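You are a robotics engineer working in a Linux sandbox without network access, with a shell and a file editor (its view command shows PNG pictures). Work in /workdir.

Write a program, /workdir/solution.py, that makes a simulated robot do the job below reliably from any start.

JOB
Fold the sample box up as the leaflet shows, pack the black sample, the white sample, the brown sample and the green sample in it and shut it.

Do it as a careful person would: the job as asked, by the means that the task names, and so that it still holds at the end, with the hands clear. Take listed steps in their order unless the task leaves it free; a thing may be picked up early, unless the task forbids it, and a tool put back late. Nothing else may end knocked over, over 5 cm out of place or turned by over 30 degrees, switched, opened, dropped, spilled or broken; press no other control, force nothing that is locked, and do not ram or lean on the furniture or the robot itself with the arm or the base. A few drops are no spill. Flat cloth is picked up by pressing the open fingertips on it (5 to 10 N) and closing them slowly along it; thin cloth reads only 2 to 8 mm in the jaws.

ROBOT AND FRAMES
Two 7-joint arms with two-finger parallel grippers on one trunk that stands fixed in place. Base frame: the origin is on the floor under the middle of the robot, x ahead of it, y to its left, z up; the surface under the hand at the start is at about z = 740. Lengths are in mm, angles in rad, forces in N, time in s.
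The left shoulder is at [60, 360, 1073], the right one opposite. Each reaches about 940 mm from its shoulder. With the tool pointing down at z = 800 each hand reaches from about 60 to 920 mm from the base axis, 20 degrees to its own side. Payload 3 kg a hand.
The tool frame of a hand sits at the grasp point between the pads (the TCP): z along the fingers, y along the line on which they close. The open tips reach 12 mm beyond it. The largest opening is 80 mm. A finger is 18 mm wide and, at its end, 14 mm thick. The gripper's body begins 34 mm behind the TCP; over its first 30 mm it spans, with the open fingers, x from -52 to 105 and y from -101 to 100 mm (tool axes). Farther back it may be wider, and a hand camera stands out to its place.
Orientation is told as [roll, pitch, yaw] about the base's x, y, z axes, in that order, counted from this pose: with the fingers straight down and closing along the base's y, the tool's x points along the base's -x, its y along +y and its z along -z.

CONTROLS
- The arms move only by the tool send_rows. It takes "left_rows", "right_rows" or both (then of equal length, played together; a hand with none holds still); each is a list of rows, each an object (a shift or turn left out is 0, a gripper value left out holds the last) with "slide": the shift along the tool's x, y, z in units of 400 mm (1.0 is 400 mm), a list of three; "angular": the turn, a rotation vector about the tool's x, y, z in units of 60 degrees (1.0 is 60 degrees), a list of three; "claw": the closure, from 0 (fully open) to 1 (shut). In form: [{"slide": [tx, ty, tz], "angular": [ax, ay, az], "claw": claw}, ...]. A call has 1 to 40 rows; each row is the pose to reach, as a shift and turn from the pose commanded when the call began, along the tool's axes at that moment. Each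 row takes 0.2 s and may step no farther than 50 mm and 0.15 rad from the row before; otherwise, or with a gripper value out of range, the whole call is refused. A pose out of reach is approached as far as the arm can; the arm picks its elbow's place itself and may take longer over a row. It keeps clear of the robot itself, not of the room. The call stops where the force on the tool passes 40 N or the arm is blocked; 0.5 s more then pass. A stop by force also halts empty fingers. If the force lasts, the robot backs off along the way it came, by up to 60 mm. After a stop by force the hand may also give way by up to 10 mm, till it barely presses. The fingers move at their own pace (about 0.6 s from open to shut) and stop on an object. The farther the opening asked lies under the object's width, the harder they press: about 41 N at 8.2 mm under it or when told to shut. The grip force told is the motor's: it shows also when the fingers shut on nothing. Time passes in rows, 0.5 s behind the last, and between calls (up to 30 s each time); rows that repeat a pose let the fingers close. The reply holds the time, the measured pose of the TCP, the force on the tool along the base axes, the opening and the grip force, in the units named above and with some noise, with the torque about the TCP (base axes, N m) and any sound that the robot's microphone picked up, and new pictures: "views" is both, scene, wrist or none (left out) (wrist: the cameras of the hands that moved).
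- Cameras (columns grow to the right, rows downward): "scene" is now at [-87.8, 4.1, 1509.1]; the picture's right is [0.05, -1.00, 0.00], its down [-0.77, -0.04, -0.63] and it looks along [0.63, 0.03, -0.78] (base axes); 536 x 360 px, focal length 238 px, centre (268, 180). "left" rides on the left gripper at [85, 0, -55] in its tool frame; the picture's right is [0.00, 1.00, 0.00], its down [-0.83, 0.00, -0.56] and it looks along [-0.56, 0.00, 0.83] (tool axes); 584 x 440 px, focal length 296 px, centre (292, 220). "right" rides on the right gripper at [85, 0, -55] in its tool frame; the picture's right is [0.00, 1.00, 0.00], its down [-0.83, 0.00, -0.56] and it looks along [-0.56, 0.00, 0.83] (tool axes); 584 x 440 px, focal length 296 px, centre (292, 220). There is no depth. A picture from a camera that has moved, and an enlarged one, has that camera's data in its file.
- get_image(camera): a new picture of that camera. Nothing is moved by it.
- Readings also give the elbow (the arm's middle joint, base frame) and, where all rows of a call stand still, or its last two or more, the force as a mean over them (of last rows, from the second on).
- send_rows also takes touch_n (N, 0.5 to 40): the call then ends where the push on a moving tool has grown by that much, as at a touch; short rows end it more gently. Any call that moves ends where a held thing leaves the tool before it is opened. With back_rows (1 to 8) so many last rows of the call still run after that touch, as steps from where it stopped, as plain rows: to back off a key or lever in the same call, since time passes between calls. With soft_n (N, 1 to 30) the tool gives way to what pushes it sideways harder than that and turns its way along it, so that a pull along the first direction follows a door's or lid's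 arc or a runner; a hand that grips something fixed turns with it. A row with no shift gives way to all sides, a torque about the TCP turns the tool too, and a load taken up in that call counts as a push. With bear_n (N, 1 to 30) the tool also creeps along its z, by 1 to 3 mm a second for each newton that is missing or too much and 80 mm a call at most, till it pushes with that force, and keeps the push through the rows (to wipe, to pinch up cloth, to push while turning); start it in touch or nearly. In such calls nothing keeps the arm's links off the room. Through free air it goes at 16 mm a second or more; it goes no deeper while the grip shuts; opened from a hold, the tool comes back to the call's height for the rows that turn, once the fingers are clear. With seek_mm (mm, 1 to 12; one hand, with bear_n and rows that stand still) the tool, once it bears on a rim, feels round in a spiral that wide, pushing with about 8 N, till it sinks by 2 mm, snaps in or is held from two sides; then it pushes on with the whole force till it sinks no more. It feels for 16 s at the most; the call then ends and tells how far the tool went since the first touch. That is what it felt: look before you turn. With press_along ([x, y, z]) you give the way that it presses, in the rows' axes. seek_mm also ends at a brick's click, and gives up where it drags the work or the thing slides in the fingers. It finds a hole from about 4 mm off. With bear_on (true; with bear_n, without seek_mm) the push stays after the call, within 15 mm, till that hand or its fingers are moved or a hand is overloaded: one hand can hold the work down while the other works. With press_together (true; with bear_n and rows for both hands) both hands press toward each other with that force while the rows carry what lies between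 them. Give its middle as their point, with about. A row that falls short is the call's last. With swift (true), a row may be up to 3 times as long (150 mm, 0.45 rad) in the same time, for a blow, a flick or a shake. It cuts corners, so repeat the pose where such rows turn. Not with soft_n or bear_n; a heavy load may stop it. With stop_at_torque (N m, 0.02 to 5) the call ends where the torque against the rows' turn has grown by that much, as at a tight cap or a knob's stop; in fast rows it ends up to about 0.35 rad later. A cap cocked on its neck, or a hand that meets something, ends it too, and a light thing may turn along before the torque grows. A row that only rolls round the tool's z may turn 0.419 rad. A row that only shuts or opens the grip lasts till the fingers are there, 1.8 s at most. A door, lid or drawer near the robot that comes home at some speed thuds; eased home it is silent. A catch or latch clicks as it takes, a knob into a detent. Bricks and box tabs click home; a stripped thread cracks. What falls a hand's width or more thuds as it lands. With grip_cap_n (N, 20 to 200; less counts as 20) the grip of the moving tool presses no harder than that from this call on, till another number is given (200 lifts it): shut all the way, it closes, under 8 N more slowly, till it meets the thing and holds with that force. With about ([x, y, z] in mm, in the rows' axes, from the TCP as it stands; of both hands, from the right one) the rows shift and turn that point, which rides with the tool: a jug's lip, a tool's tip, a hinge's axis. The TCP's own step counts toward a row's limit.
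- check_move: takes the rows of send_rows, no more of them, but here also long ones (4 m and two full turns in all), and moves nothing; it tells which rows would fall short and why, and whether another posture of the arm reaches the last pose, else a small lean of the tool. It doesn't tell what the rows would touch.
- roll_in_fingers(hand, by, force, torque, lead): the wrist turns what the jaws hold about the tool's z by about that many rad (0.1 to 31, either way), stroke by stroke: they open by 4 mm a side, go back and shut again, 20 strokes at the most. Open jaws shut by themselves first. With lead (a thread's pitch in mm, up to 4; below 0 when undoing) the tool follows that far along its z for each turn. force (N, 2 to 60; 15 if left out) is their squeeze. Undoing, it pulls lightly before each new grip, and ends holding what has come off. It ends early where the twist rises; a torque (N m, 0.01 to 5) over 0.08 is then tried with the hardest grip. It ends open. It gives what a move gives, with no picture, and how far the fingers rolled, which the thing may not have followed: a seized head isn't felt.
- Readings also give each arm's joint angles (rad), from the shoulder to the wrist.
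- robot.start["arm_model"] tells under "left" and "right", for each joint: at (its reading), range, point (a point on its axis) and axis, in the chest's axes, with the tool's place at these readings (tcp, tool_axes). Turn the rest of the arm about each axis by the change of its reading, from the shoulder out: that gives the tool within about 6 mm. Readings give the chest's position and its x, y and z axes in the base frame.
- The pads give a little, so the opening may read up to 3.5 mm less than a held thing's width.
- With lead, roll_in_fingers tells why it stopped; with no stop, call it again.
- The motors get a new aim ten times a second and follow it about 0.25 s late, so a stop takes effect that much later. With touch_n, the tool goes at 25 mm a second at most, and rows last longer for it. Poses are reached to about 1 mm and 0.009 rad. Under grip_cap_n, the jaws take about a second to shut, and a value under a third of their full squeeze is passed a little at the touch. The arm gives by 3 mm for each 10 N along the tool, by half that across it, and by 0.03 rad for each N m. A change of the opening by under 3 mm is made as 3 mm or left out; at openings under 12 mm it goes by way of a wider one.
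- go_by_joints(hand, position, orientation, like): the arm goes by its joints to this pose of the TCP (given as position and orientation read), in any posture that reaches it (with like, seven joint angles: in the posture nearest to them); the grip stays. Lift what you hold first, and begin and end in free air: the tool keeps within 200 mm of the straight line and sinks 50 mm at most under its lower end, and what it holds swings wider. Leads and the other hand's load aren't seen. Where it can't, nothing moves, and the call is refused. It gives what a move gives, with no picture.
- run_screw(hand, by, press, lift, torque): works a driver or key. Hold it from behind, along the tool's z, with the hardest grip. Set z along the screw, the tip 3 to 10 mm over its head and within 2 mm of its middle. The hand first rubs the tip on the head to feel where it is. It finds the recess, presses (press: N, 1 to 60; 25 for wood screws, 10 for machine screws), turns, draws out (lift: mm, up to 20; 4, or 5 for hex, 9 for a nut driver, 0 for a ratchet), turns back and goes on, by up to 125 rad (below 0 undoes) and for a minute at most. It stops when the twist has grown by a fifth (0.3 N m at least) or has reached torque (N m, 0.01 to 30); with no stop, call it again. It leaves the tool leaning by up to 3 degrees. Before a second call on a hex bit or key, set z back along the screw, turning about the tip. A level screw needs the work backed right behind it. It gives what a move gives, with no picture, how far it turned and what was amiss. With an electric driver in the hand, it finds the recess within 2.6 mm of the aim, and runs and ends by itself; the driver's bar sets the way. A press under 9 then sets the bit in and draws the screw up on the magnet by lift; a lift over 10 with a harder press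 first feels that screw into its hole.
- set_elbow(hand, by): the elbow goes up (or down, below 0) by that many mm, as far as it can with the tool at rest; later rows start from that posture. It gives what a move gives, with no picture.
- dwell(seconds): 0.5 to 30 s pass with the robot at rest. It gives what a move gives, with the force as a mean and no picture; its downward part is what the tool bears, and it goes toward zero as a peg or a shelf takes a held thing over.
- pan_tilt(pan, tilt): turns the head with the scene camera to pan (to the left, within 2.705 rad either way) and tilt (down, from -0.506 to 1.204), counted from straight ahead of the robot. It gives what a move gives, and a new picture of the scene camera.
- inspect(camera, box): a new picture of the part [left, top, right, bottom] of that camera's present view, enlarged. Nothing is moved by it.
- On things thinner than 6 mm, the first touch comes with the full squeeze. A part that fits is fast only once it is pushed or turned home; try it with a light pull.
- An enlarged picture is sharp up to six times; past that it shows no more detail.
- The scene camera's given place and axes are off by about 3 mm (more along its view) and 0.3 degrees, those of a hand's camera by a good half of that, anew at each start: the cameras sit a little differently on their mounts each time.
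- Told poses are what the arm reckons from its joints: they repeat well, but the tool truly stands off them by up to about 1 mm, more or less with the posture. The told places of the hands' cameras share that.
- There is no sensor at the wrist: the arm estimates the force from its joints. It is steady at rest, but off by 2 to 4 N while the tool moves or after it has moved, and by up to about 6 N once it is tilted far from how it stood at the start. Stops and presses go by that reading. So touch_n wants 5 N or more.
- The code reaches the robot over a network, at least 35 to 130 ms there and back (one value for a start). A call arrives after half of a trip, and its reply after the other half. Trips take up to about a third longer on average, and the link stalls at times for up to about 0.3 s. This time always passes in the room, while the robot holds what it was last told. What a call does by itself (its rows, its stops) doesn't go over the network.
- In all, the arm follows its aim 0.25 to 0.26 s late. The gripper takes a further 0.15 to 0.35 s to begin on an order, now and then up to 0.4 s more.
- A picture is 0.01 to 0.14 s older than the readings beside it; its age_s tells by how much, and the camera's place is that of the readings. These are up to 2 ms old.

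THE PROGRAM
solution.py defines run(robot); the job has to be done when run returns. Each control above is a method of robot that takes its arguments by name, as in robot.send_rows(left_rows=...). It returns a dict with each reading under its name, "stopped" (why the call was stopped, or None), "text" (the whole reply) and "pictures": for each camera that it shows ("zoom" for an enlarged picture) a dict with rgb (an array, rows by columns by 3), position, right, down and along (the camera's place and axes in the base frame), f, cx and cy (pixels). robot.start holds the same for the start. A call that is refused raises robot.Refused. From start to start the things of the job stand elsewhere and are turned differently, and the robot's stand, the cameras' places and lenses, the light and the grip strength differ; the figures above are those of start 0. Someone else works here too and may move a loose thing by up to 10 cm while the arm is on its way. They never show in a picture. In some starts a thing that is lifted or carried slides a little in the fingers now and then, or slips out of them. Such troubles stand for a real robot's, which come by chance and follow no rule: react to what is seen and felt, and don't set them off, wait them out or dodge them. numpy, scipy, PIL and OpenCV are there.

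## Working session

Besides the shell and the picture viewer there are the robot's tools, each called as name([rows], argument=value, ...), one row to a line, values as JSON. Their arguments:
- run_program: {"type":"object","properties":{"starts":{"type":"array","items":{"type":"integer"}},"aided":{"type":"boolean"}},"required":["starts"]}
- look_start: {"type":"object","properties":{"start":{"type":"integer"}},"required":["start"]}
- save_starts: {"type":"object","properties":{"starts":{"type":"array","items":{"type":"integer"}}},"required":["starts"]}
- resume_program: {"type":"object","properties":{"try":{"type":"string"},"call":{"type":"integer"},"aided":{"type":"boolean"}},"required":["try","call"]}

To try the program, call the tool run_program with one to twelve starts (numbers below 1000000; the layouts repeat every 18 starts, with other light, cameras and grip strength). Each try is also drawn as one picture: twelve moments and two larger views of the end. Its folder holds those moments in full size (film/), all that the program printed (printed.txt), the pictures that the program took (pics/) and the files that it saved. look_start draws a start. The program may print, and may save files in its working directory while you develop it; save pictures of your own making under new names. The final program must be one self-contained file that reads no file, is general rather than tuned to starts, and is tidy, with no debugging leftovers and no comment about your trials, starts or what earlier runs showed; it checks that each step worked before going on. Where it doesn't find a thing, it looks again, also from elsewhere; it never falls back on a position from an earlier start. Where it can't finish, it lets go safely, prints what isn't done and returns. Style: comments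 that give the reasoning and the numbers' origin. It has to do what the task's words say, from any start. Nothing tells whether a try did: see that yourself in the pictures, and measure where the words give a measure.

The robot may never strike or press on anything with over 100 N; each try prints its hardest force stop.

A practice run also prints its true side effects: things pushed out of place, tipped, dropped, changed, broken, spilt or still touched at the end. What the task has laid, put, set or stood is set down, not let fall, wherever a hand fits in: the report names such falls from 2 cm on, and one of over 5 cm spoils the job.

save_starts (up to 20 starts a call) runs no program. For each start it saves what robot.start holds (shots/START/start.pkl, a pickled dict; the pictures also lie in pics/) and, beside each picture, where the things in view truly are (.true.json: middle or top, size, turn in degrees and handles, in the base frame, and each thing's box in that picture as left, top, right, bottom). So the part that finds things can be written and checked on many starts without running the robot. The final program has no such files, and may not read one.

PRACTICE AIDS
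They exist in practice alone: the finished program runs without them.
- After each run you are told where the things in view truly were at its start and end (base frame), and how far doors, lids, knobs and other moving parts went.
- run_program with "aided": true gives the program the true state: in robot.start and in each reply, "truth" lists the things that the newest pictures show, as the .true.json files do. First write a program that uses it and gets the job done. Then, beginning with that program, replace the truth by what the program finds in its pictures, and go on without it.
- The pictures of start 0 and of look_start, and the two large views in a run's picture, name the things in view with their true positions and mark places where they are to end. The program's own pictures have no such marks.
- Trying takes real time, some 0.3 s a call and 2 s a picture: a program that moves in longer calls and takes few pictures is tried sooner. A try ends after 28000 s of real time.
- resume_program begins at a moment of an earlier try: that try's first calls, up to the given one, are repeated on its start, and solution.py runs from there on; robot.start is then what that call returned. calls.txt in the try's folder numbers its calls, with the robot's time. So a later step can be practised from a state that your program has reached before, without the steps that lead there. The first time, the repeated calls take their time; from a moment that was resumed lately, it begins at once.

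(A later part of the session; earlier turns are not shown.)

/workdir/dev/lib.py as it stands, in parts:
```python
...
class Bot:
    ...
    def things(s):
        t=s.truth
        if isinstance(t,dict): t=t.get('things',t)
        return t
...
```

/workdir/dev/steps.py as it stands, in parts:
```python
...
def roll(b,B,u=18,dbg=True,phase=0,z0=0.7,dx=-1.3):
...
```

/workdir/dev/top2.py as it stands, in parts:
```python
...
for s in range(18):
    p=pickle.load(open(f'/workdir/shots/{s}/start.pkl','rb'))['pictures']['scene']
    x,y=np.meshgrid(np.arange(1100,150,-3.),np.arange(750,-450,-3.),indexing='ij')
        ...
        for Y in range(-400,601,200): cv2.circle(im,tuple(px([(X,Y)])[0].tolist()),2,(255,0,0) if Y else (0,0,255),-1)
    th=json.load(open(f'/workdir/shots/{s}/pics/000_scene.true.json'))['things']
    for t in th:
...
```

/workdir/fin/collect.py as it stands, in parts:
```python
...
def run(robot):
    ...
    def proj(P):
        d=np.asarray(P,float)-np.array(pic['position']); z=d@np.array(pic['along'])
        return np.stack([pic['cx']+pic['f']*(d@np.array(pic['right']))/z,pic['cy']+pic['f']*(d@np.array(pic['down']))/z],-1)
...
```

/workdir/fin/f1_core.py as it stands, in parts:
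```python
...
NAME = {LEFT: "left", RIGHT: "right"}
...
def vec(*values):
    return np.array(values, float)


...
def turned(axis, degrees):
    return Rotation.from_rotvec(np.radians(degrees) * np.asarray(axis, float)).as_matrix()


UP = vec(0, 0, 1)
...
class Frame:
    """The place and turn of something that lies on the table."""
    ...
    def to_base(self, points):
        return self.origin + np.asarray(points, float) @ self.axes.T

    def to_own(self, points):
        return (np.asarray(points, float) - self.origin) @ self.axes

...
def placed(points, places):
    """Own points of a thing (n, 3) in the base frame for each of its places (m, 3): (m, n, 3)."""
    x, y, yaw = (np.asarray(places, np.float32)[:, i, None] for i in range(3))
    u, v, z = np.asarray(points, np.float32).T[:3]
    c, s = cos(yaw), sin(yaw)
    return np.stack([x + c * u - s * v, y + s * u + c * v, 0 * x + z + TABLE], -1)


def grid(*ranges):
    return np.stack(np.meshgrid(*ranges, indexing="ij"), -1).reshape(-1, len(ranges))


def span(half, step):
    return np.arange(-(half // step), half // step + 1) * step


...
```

View /workdir/pics/a.png

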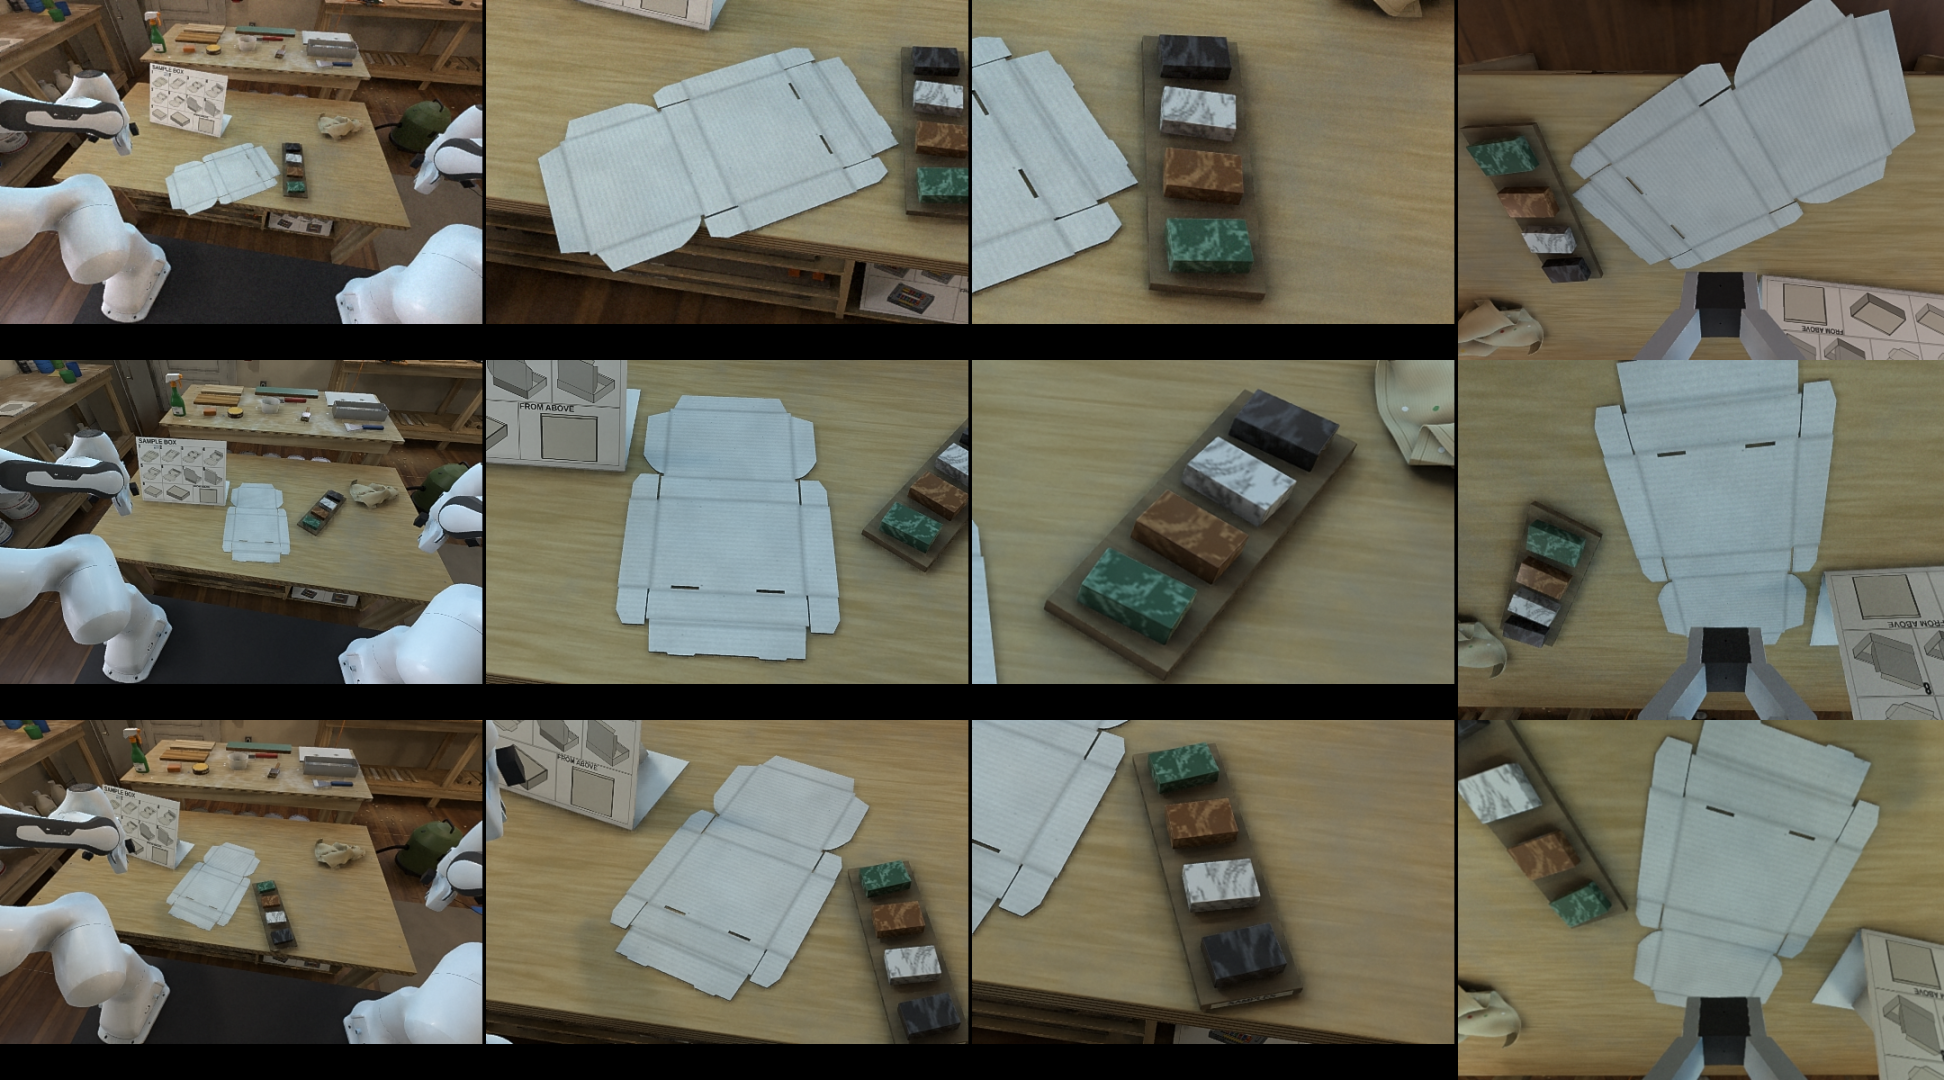

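```bash
cd /workdir/fin && cat > f2_model.py <<'E'


# --------------------------------------------------------------------------- the things

# The blank as it lies flat, measured on rectified pictures.  Each panel turns about a hinge in
# the middle of the card's thickness; `out` leads from the hinge into the panel.
CARD = 3.0
Panel = namedtuple("Panel", "parent hinge out outline")


def both_halves(half):
    return half + [(-u, v) for u, v in reversed(half)]


PANELS = {
    "floor": Panel(None, (0, 0), (0, 1), both_halves([(101.3, -81.5), (101.3, 81.5)])),
    "front wall": Panel("floor", (0, -81.5), (0, -1),
                        both_halves([(103.5, -81.5), (103.5, -124.5)])),
    "wall top": Panel("front wall", (0, -124.5), (0, -1),
                      both_halves([(99, -124.5), (99, -131.5)])),
    "inner wall": Panel("wall top", (0, -131.5), (0, -1), both_halves(
        [(99, -131.5), (96.5, -172.3), (75, -172.3), (73, -175.5), (40, -175.5), (38, -172.3)])),
    "back wall": Panel("floor", (0, 81.5), (0, 1), both_halves([(102, 81.5), (102, 124)])),
    "lid": Panel("back wall", (0, 124), (0, 1), both_halves([(97.3, 124), (97.3, 277.3)])),
    "flap": Panel("lid", (0, 277.3), (0, 1), both_halves([(91.5, 277.3), (81, 312.5)])),
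}
PANELS.update({
    f"{NAME[s]} {name}": Panel(parent.format(NAME[s]), (s * hinge[0], hinge[1]),
                               (s * out[0], out[1]), [(s * u, v) for u, v in outline])
    for s in SIDES for name, parent, hinge, out, outline in (
        ("side", "floor", (101.3, 0), (1, 0), [(101.3, -78), (143.5, -78), (143.5, 78), (101.3, 78)]),
        ("front ear", "{} side", (0, -78), (0, -1),
         [(105.5, -78), (143, -78), (143, -115), (133, -134), (105.5, -134)]),
        ("back ear", "{} side", (0, 78), (0, 1),
         [(105.5, 78), (143, 78), (143, 110), (133, 129), (105.5, 129)]),
        ("wing", "lid", (97.3, 0), (1, 0),
         [(97.3, 130), (111, 137), (119, 146), (132.5, 168.5), (132.5, 256), (97.3, 270)]))})

# The leaflet stands like a tent; the samples lie in a row on their board.
LEAFLET = vec(420, 193, 265)
BOARD = vec(100, 310, 12)
SAMPLE = vec(70, 45, 20)
SAMPLE_PITCH = 78.0
COLOURS = ("black", "white", "brown", "green")


def hinge_motions(angles):
    """For each panel the turn and shift that take it from the flat blank to its folded place."""
    motions = {None: (np.eye(3), np.zeros(3))}
    for name, panel in PANELS.items():
        axes, shift = motions[panel.parent]
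        if angles.get(name):
            pivot = vec(*panel.hinge, CARD / 2)
            turn = turned((panel.out[1], -panel.out[0], 0), angles[name])
            axes, shift = axes @ turn, shift + axes @ (pivot - turn @ pivot)
        motions[name] = axes, shift
    return motions


def panel_borders():
    """Each straight border of a panel: its name, two ends, outward normal, and if it is a cut."""
    outlines = {name: np.array(panel.outline, np.float32) for name, panel in PANELS.items()}
    for name, outline in outlines.items():
        sense = np.sign(cv2.contourArea(outline, oriented=True))
        for a, b in zip(outline.astype(float), np.roll(outline, -1, 0).astype(float)):
            out = sense * vec(b[1] - a[1], a[0] - b[0]) / np.linalg.norm(b - a)
            beside = tuple((a + b) / 2 + 0.5 * out)
            cut = all(cv2.pointPolygonTest(other, beside, False) < 0 for other in outlines.values())
            yield name, a, b, out, cut


BORDERS = list(panel_borders())


def border_marks():
    """Points 5 mm apart on the borders of both faces, the borders' directions, and the panels."""
    marks = [((*(a + (b - a) * (i + 0.5) / count), z), (-out[1], out[0], 0), name)
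             for name, a, b, out, cut in BORDERS
             for count in [int(np.linalg.norm(b - a) / 5)] for i in range(count)
             for z in ((0, CARD) if cut else (0,))]
    return tuple(np.array(column) for column in zip(*marks))


MARKS, MARK_WAYS, MARK_PANELS = border_marks()
MARKS_OF = {name: MARK_PANELS == name for name in PANELS}


def folded_marks(angles):
    """The marks and their directions in the box's frame, with the panels at these angles."""
    points, ways = np.empty_like(MARKS), np.empty_like(MARKS)
    motions = hinge_motions(angles)
    for name, own in MARKS_OF.items():
        axes, shift = motions[name]
        points[own], ways[own] = MARKS[own] @ axes.T + shift, MARK_WAYS[own] @ axes.T
    return points, ways
E
cat > f3_vision.py <<'E'


# --------------------------------------------------------------------------- seeing

class View:
    """A picture and its camera.  `error` is how the camera truly sits on its mount (a shift and
    a rotation vector in its own axes); `limbs` are spheres of the robot that may hide things."""

    def __init__(self, picture, camera, error, limbs=np.zeros((0, 4))):
        self.camera, self.error, self.limbs = camera, error, limbs
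        self.position = vec(*picture["position"])
        self.axes = np.column_stack([picture[key] for key in ("right", "down", "along")])
        self.focal, self.centre = picture["f"], vec(picture["cx"], picture["cy"])
        smooth = cv2.GaussianBlur(np.asarray(picture["rgb"], np.float32), (0, 0), 0.7)
        self.size = vec(smooth.shape[1], smooth.shape[0])
        self.blue = np.ascontiguousarray(smooth[..., 2])
        self.logs = np.log(smooth + 6)
        # White card is far bluer than wood, in sun and in shade alike.
        self.paleness = self.logs[..., 2] - self.logs[..., 0]

    def eye(self):
        return self.position + self.axes @ self.error[:3]

    def project(self, points):
        axes = self.axes @ Rotation.from_rotvec(self.error[3:], degrees=True).as_matrix()
        own = (points - self.eye().astype(points.dtype)) @ axes.astype(points.dtype)
        return self.centre + self.focal * own[..., :2] / np.maximum(own[..., 2:], 1)

    def pixel_size(self, points):
        return np.maximum((points - self.position) @ self.axes[:, 2], 1) / self.focal

    def shows(self, points):
        pixels = self.project(points)
        sight = points - self.position
        length = np.linalg.norm(sight, axis=1, keepdims=True)
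        centres = self.limbs[:, :3] - self.position
        along = np.clip(sight @ centres.T / length, 0, length)
        miss = (centres ** 2).sum(1) - 2 * along * (sight @ centres.T) / length + along ** 2
        return ((pixels > 4) & (pixels < self.size - 4)).all(1) & (miss > self.limbs[:, 3] ** 2).all(1)

    def read(self, image, points):
        """The image's values at these points of the room; NaN outside the picture."""
        column, row = np.moveaxis(np.clip(self.project(points), -1, self.size) + 1, -1, 0).astype(int)
        edge = [(1, 1), (1, 1)] + [(0, 0)] * (image.ndim - 2)
        return np.pad(image, edge, constant_values=np.nan)[row, column]


def best_place(score, places):
    scores = np.concatenate([score(places[i:i + 4000]) for i in range(0, len(places), 4000)])
    return places[np.argmax(scores)], float(scores.max())


def places_around(place, reach, step, swing, turn):
    return place + grid(span(reach, step), span(reach, step), span(swing, turn))


def outline_score(view, image, points, outward, width):
    """Scores places by how much higher the image is inside an outline than outside it."""
    def score(places):
        inside, outside = (view.read(image, placed(points + s * width * outward, places))
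                           for s in (-1, 1))
        return np.nan_to_num(np.clip(inside - outside, -0.35, 0.35)).mean(1) / 0.35
    return score


def find_outline(view, image, points, outward, places):
    """The best of the coarse places for an outline, sharpened on ever finer grids."""
    few = slice(None, None, max(1, len(points) // 60))
    place, _ = best_place(outline_score(view, image, points[few], outward[few], 14), places)
    for width, reach, step, swing, turn in ((9, 24, 6, 6, 2), (4, 8, 2, 2, 0.5)):
        place, score = best_place(outline_score(view, image, points, outward, width),
                                  places_around(place, reach, step, swing, turn))
    return Frame(*place), score


def draw_box(view, box, angles):
    """Where the view should show white card (1), as against table or the brown cut edges (0),
    at twice the picture's size."""
    canvas = np.zeros(2 * view.size[::-1].astype(int), np.uint8)
    motions, eye, layers = hinge_motions(angles), box.to_own(view.eye()), []
    for name, panel in PANELS.items():
        axes, shift = motions[name]
        own_eye = (eye - shift) @ axes
        shapes = [([(*a, 0), (*b, 0), (*b, CARD), (*a, CARD)], not cut)
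                  for owner, a, b, out, cut in BORDERS
                  if owner == name and (own_eye[:2] - a) @ out > 0]
        if not 0 < own_eye[2] < CARD:
            shapes.append(([(*corner, CARD * (own_eye[2] > 0)) for corner in panel.outline], True))
        middle = axes @ vec(*np.mean(panel.outline, 0), CARD / 2) + shift
        # Lying panels first, then standing ones from far to near, then those that lie on top.
        order = (int(middle[2] > 5) + int(middle[2] > 38), -np.linalg.norm(middle - eye))
        layers.append((order, [(np.array(shape) @ axes.T + shift, white) for shape, white in shapes]))
    for _, shapes in sorted(layers, key=lambda layer: layer[0]):
        for corners, white in shapes:
            corners = box.to_base(corners)
            if view.pixel_size(corners).min() * view.focal > 15:
                pixels = np.clip(2 * view.project(corners) - 0.5, -2e4, 2e4)
                cv2.fillPoly(canvas, [np.round(16 * pixels).astype(np.int32)], int(white), shift=4)
    return canvas


def expected_edges(view, box, angles, width=1.0):
    """The marks at which the picture should turn from white card to something darker within
    `width` pixels: their numbers, pixels, and the way in the picture that leads off the white."""
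    points, ways = folded_marks(angles)
    points, ways = box.to_base(points), ways @ box.axes.T
    pixels = view.project(points)
    along = view.project(points + ways) - pixels
    length = np.linalg.norm(along, axis=1, keepdims=True)
    normals = along[:, ::-1] * (1, -1) / np.maximum(length, 1e-6)
    canvas = draw_box(view, box, angles)

    def white(where):
        column, row = np.clip(2 * where, 0, 2 * view.size - 1).astype(int).T
        return canvas[row, column].astype(int)

    fall = white(pixels - width * normals) - white(pixels + width * normals)
    good = (fall != 0) & view.shows(points) & (length[:, 0] * view.pixel_size(points) > 0.3)
    return np.flatnonzero(good), pixels[good], (normals * fall[:, None])[good], points[good]


def find_edges(view, pixels, normals, reach):
    """How far along each normal (up to `reach` pixels) the blue falls steeply, and by what share.
    Wood has about half the blue of card, a cut edge less; creases and soft shadows stay under
    a tenth."""
    steps = np.arange(-math.ceil(reach.max()) - 2, math.ceil(reach.max()) + 2.1, 0.5)
    where = (pixels[:, None] + normals[:, None] * steps[:, None] - 0.5).astype(np.float32)
    blue = cv2.remap(view.blue, where[..., 0], where[..., 1], cv2.INTER_LINEAR,
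                     borderMode=cv2.BORDER_REPLICATE)
    fall, steps = blue[:, :-4] - blue[:, 4:], steps[2:-2]
    share = (fall / (blue[:, :-4] + 10))[:, 1:-1]
    before, at, after = fall[:, :-2], fall[:, 1:-1], fall[:, 2:]
    offset = steps[1:-1] + 0.25 * (after - before) / np.maximum(2 * at - before - after, 1e-3)
    peak = (at >= before) & (at > after) & (np.abs(offset) <= reach[:, None])
    share = np.where(peak, share, 0)
    best = np.argmax(np.minimum(share, 0.25) * (1 - 0.5 * np.abs(offset) / reach[:, None]), 1)
    rows = np.arange(len(best))
    return offset[rows, best], share[rows, best]


def edge_votes(views, box, angles, panels=PANELS):
    """How many expected edge marks of these panels the pictures bear out, and of how many."""
    found = expected = 0
    for view in views:
        marks, pixels, normals, points = expected_edges(view, box, angles)
        own = np.isin(MARK_PANELS[marks], list(panels))
        if own.any():
            reach = np.maximum(2 / view.pixel_size(points[own]), 1.2)
            found += (find_edges(view, pixels[own], normals[own], reach)[1] > 0.12).sum()
            expected += own.sum()
    return found, expected


def fit_box(views, box, angles, loose=(), cameras=(), reaches=(10, 6, 4, 2.5, 2.5)):
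    """Pull the model's edges onto those in the pictures (Gauss-Newton).  The box's place and the
    angles of the `loose` panels may change, and the mounting errors of `cameras` do in place.
    Returns the place, the angles, and the share of the expected edges that was found."""
    errors = [next(view.error for view in views if view.camera == name) for name in cameras]
    start = np.concatenate([box.place, [angles[name] for name in loose], *errors])
    # What may be believed beforehand: the cameras' figures are those of the robot's data sheet.
    spread = np.concatenate([[50, 50, 20], [8] * len(loose)] + [
        [3, 3, 5, 0.3, 0.3, 0.3] if name == "scene" else [2, 2, 3, 0.2, 0.2, 0.2] for name in cameras])
    belief = np.concatenate([start[:3 + len(loose)], np.zeros(6 * len(cameras))])

    def unpack(values):
        for error, part in zip(errors, values[3 + len(loose):].reshape(-1, 6)):
            error[:] = part
        return Frame(*values[:3]), {**angles, **dict(zip(loose, values[3:]))}

    def misses(values, matches):
        frame, folds = unpack(values)
        points = frame.to_base(folded_marks(folds)[0])
        return np.concatenate([((view.project(points[marks]) - goals) * normals).sum(1) * size
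                               for view, marks, goals, normals, size in matches])

    values = start.copy()
    for reach in reaches:
        matches = []
        for view in views:
            marks, pixels, normals, points = expected_edges(view, *unpack(values))
            if len(marks):
                size = view.pixel_size(points)
                offset, share = find_edges(view, pixels, normals, np.maximum(reach / size, 1.5))
                seen = share > 0.12
                matches.append((view, marks[seen], (pixels + normals * offset[:, None])[seen],
                                normals[seen], size[seen]))
        if sum(len(match[1]) for match in matches) < 20:
            break
        miss = misses(values, matches)
        slopes = np.column_stack([(misses(values + nudge, matches) - miss) / 0.01
                                  for nudge in 0.01 * np.eye(len(values))])
        change = np.zeros(len(values))
        for _ in range(4):
            # Neighbouring marks err alike, so each counts as if it were good to 2 mm only.
            weights = 1 / (1 + ((miss + slopes @ change) / (reach / 3)) ** 2) / 2 ** 2
            change = np.linalg.solve(slopes.T * weights @ slopes + np.diag(spread ** -2.0),
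                                     (belief - values) / spread ** 2 - slopes.T * weights @ miss)
        values += change
    box, angles = unpack(values)
    found, expected = edge_votes(views, box, angles)
    return box, angles, found / max(expected, 40)


def scan_angle(views, box, angles, name, candidates):
    """The angle at which a panel, with those that hang on it, best explains the pictures."""
    family = [name] + [child for child, panel in PANELS.items() if panel.parent == name]
    votes = [edge_votes(views, box, {**angles, name: angle}, family) for angle in candidates]
    scores = np.array([found - 0.5 * expected for found, expected in votes])
    return float(candidates[np.argmax(np.convolve(scores, (1, 2, 1), "same"))])


def search_box(view, guess, angles, places):
    """Search these places for the outline that the box has against the table."""
    plain = View.__new__(View)
    plain.__dict__.update(view.__dict__, limbs=np.zeros((0, 4)))
    marks, pixels, normals, points = expected_edges(plain, guess, angles, 12 / view.pixel_size(guess.origin))
    near = expected_edges(plain, guess, angles)[0]
    outward = np.cross(folded_marks(angles)[1][marks] @ guess.axes.T, UP)
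    outward *= np.sign(((view.project(points + outward) - pixels) * normals).sum(1))[:, None]
    keep = np.isin(marks, near) & (np.linalg.norm(outward, axis=1) > 0.7)
    return find_outline(view, view.paleness, guess.to_own(points[keep]),
                        outward[keep] @ guess.axes, places)[0]


def find_leaflet(view, places):
    """The leaflet by the four borders of its front page, which leans back to the ridge."""
    width, depth, height = LEAFLET
    foot, slope, across = vec(0, -depth / 2, 0), vec(0, depth / 2, height), vec(width / 2, 0, 0)
    up = slope / np.linalg.norm(slope)
    border = [(foot + t * across, -up) for t in np.linspace(-0.97, 0.97, 48)]
    border += [(foot + slope + t * across, up) for t in np.linspace(-0.95, 0.95, 12)]
    border += [(foot + t * slope + s * across, vec(s, 0, 0))
               for s in SIDES for t in np.linspace(0.03, 0.97, 25)]
    points, outward = (np.array(column) for column in zip(*border))
    return find_outline(view, view.paleness, points, outward, places)


def find_table_edge(view):
    """The table's front edge, where the bright top ends for good: a frame whose x leads inward."""
    depth, along = np.arange(120, 640, 4.0), np.arange(-350, 351, 10.0)
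    best = (-np.inf, None)
    for yaw in np.arange(-12, 12.1, 1.5):
        frame = Frame(0, 100, yaw)
        light = view.read(view.logs[..., 0], frame.to_base(grid(depth, along, [0])))
        light = np.median(np.nan_to_num(light).reshape(len(depth), -1), 1)
        for i in range(8, len(depth) - 30):
            step = light[i + 1:i + 30].min() - light[i - 5:i - 1].mean()
            if step > best[0]:
                best = (step, Frame(*frame.to_base((depth[i], 0, 0))[:2], yaw))
    return best[1]
E
cat > off.py <<'E'
import json,glob,time,sys,os
src=''.join(open('/workdir/fin/'+f).read() for f in sorted(os.listdir('/workdir/fin')) if f[0]=='f' and f[1].isdigit() and f.endswith('.py'))
exec(compile(src,'sol','exec'))
np.set_printoptions(precision=1,suppress=True,linewidth=170)
def load(f):
    p=json.load(open(f.replace('.png','.json'))); p['rgb']=cv2.imread(f)[...,::-1].copy(); return p
def overlay(view,box,angles,sc=2):
    im=np.clip(np.exp(view.logs)-6,0,255).astype(np.uint8)[...,::-1]
    im=cv2.resize(im,None,fx=sc,fy=sc,interpolation=cv2.INTER_CUBIC)
    m,px,n,P=expected_edges(view,box,angles)
    if len(m):
        o,s=find_edges(view,px,n,np.maximum(2/view.pixel_size(P),1.2))
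        for q,k in zip(px,s): cv2.circle(im,tuple(np.round((q*sc-.5)*16).astype(int).tolist()),20,(0,255,0) if k>.12 else (0,0,255),-1,cv2.LINE_AA,4)
    return im
def tile(I,cols,f='/workdir/pics/a.png',sc=1):
    H=max(i.shape[0] for i in I); W=max(i.shape[1] for i in I); J=[]
    for i in I:
        c=np.zeros((H,W,3),np.uint8); c[:i.shape[0],:i.shape[1]]=i; J.append(c)
    while len(J)%cols: J.append(J[0]*0)
    g=np.vstack([np.hstack(J[i:i+cols]) for i in range(0,len(J),cols)])
    cv2.imwrite(f,cv2.resize(g,None,fx=sc,fy=sc,interpolation=cv2.INTER_AREA))
E
cat > t1.py <<'E'
exec(open('/workdir/fin/off.py').read())
LF={0:(832,432,-99),1:(765,418,-90),2:(755,552,-109),3:(728,483,-81),4:(726,421,-86),5:(716,613,-104)}
I=[]
for s in range(6):
    fs=sorted(f for f in glob.glob(f'/workdir/runs/058_start{s}/pics/*.png') if '/000' not in f)
    T=json.load(open(f'/workdir/runs/058_start{s}/truth.json')); T=T['things'] if isinstance(T,dict) else T
    t=[t for t in T if t['name']=='sample box'][0]
    E={c:np.zeros(6) for c in('scene','left','right')}
    V=[View(load(f),c,E[c]) for f,c in zip(fs,['scene']*4+['left']*2+['right']*2)]
    t0=time.time()
    B=search_box(V[0],Frame(500,100,-90),{},grid(np.arange(300,800,16),np.arange(-350,550,16),np.arange(-180,180,6)))
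    t1=time.time()
    B1,_,q=fit_box([V[2]],B,{})
    sing=[fit_box([v],B1,{})[0].place-B1.place for v in V[4:]]
    B2,_,q2=fit_box([V[2]]+V[4:],B1,{},cameras=('scene','left','right'),reaches=(12,8,5,3,2.5,2.5))
    t2=time.time()
    print(s,t['centre'][:2],t['yaw'],B.place,B1.place,round(q,2),B2.place,round(q2,2),'t',round(t1-t0,1),round(t2-t1,1))
    print('   ',*sing); print('   ',*[np.round(e,2).tolist() for e in E.values()])
    L,sc=find_leaflet(V[0],grid(np.arange(450,1100,16),np.arange(-600,900,16),np.arange(-135,-44,5)))
    print('    leaflet',L.place-LF[s],round(sc,2),'edge',find_table_edge(V[0]).place,round(time.time()-t2,1))
    if s in(0,4): I+=[overlay(v,B2,{}) for v in(V[2],V[7])]
tile(I,2,sc=.85)
E
python3 t1.py
```

```text
0 [507.0, 115.0] 32.0 [502.  118.   31.5] [504.8 116.7  31.5] 0.99 [505.7 113.6  31.9] 0.96 t 1.0 0.5
    [-0.7 -2.3  0.6] [ 1.7 -0.8  0.6] [ 2.8 -2.6  0.3] [-1.  -1.6  0.2]
    [1.91, 1.5, -1.62, 0.13, 0.07, -0.33] [-0.66, -0.09, 2.0, -0.19, 0.01, 0.24] [-0.53, -0.28, -2.62, 0.07, -0.08, -0.09]
    leaflet [ -2. -18.   0.] 0.4 edge [327.6 117.2   3. ] 1.0
1 [475.0, 21.0] -78.0 [470.   18.  -78.5] [473.1  18.5 -77.9] 0.96 [476.4  21.2 -78. ] 0.95 t 0.7 0.4
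    [ 3.5  5.2 -0. ] [ 4.7  2.8 -0.1] [ 4.6  2.6 -0.2] [ 2.9  2.8 -0.1]
    [-0.79, -3.01, 6.32, -0.02, -0.06, 0.13] [-2.05, 1.68, -1.22, 0.13, -0.01, 0.01] [0.54, 0.53, -2.16, 0.05, -0.04, -0.09]
    leaflet [  5. -10.  -1.] 0.4 edge [292. 100.   0.] 0.8
2 [479.0, 182.0] -101.0 [ 482.   182.  -101.5] [ 483.1  182.7 -101.2] 0.99 [ 479.4  181.6 -101.4] 0.95 t 0.8 0.5
    [-0.3  0.2 -0.3] [-5.5 -1.8 -0.4] [-2.3  0.2 -0.1] [-6.2  0.7 -0.1]
    [-0.24, 0.94, -0.96, -0.12, 0.05, 0.14] [-0.69, 0.53, -6.81, -0.1, 0.1, -0.08] [-0.21, -1.32, 1.59, 0.16, -0.18, -0.01]
    leaflet [ -9. -30.   0.] 0.31 edge [159.8 108.4   3. ] 0.8
3 [504.0, 85.0] -96.0 [506.  80. -96.] [506.5  80.5 -96.1] 1.0 [503.7  85.  -95.7] 0.93 t 0.7 0.5
    [-6.   2.3  0.5] [-4.7  5.1  0.4] [-6.8  7.   0.5] [-4.5  2.8  0.3]
    [-1.3, 1.87, -2.27, 0.01, -0.22, -0.27] [2.1, -1.0, -1.41, -0.26, -0.0, 0.08] [-1.31, -0.37, 0.16, -0.26, -0.1, -0.07]
    leaflet [  8. -11.   0.] 0.43 edge [151.2 115.9   6. ] 1.0
4 [528.0, 37.0] -85.0 [528.   36.  -84.5] [526.8  35.1 -84.6] 1.0 [530.8  35.9 -84.6] 0.92 t 0.8 0.6
    [ 3.6 -0.4  0. ] [2.9 2.1 0.1] [1.1 5.  0. ] [-2.1  1.3  0.1]
    [-0.37, -3.83, -2.95, -0.03, -0.02, -0.09] [1.09, 0.16, -0.82, -0.14, 0.01, 0.01] [-2.82, -1.71, -4.04, -0.25, -0.26, -0.07]
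    leaflet [ 4. -9.  0.] 0.45 edge [291.9 107.6   1.5] 0.8
5 [479.0, 236.0] -106.0 [ 486.   234.  -105.5] [ 486.5  234.6 -105.9] 0.87 [ 481.  235. -106.] 0.95 t 0.7 0.6
    [-7.7  0.6 -0.3] [-5.5  1.8 -0. ] [-5.2  1.4 -0.1] [-7.5  3.1 -0.1]
    [-0.1, 1.06, 1.22, -0.23, -0.1, 0.13] [0.3, 0.65, 4.13, 0.1, -0.11, -0.01] [0.37, -1.25, 2.05, 0.2, -0.18, 0.04]
    leaflet [ -6. -27.   1.] 0.25 edge [240. 100.   0.] 0.9
```

View /workdir/pics/a.png

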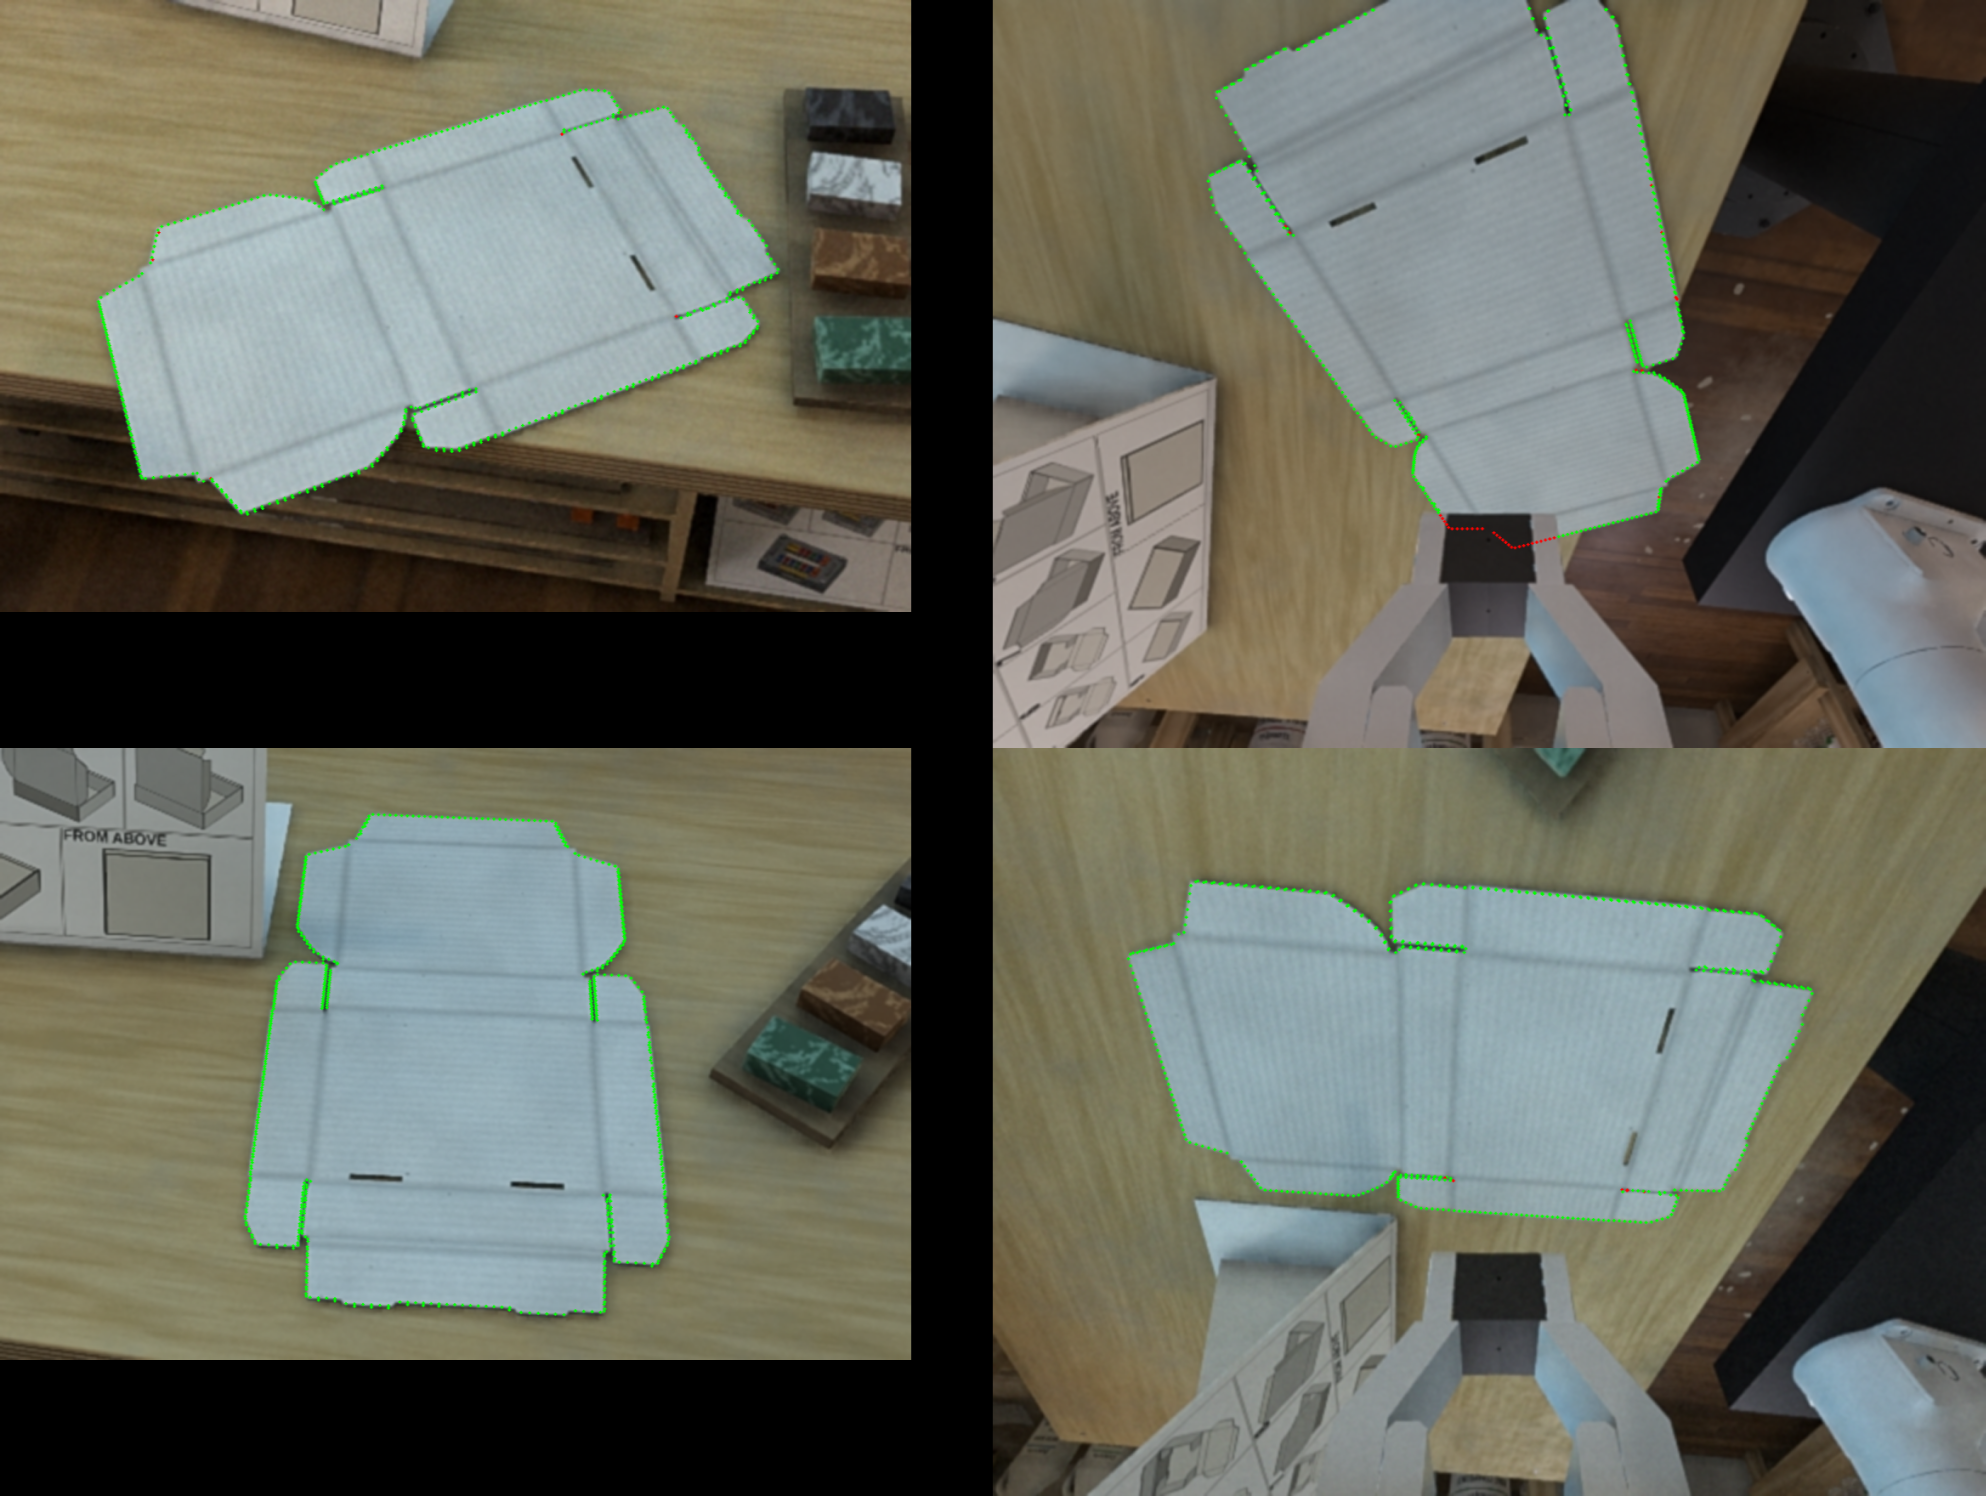

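```bash
cd /workdir/fin && cat > t2.py <<'E'
exec(open('/workdir/fin/off.py').read())
import pickle
import matplotlib; matplotlib.use('Agg'); import matplotlib.pyplot as plt
fig,ax=plt.subplots(2,3,figsize=(16,9)); ax=ax.ravel()
for s in range(18):
    p=pickle.load(open(f'/workdir/shots/{s}/start.pkl','rb'))['pictures']['scene']
    v=View(p,'scene',np.zeros(6))
    depth, along = np.arange(120, 640, 4.0), np.arange(-350, 351, 10.0)
    best=None
    for yaw in np.arange(-6,6.1,1.5):
        L=np.nanmedian(v.read(v.logs[...,0],Frame(0,100,yaw).to_base(grid(depth,along,[0]))).reshape(len(depth),-1),1)
        k=(np.diff(L)**2).sum()
        if best is None or k>best[0]: best=(k,yaw,L)
    ax[s//6].plot(depth,best[2],label=f'{s} {best[1]}'); ax[s//6].legend()
    T=json.load(open(f'/workdir/shots/{s}/pics/000_scene.true.json'))['things']
    S=[t for t in T if t['name']=='sample']
    c=np.mean([t['centre'] for t in S],0)
    wood=np.nanmedian(v.read(v.logs,grid(c[0]+span(200,10),c[1]+span(200,10),[740.])),0)
    rows=[]
    for t,col in zip(S,'kcrg'):
        F=Frame(*t['centre'][:2],t['yaw']); rows.append((np.median(v.read(v.logs,F.to_base(grid(span(28,4),span(16,4),[32]))),0)-wood,col))
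    F=Frame(c[0],c[1],np.mean([t['yaw'] for t in S])); rows.append((np.median(v.read(v.logs,F.to_base(grid((-44,44),span(140,10),[12]))),0)-wood,'y'))
    t=[t for t in T if t['name']=='sample box'][0]; F=Frame(*t['centre'][:2],t['yaw']); rows.append((np.median(v.read(v.logs,F.to_base(grid(span(80,10),span(60,10),[3]))),0)-wood,'b'))
    for r,col in rows:
        ax[3].plot(r[0]-r[1],r[2]-r[1],col+'o'); ax[4].plot(r[1],r[2]-r[1],col+'o'); ax[5].plot(r[0]-r[1],r[1],col+'o')
for a in ax: a.grid()
plt.tight_layout(); plt.savefig('/workdir/pics/a.png',dpi=90)
E
python3 t2.py 2>&1 | tail -3
```

```text
    import matplotlib; matplotlib.use('Agg'); import matplotlib.pyplot as plt
    ^^^^^^^^^^^^^^^^^
ModuleNotFoundError: No module named 'matplotlib'
```

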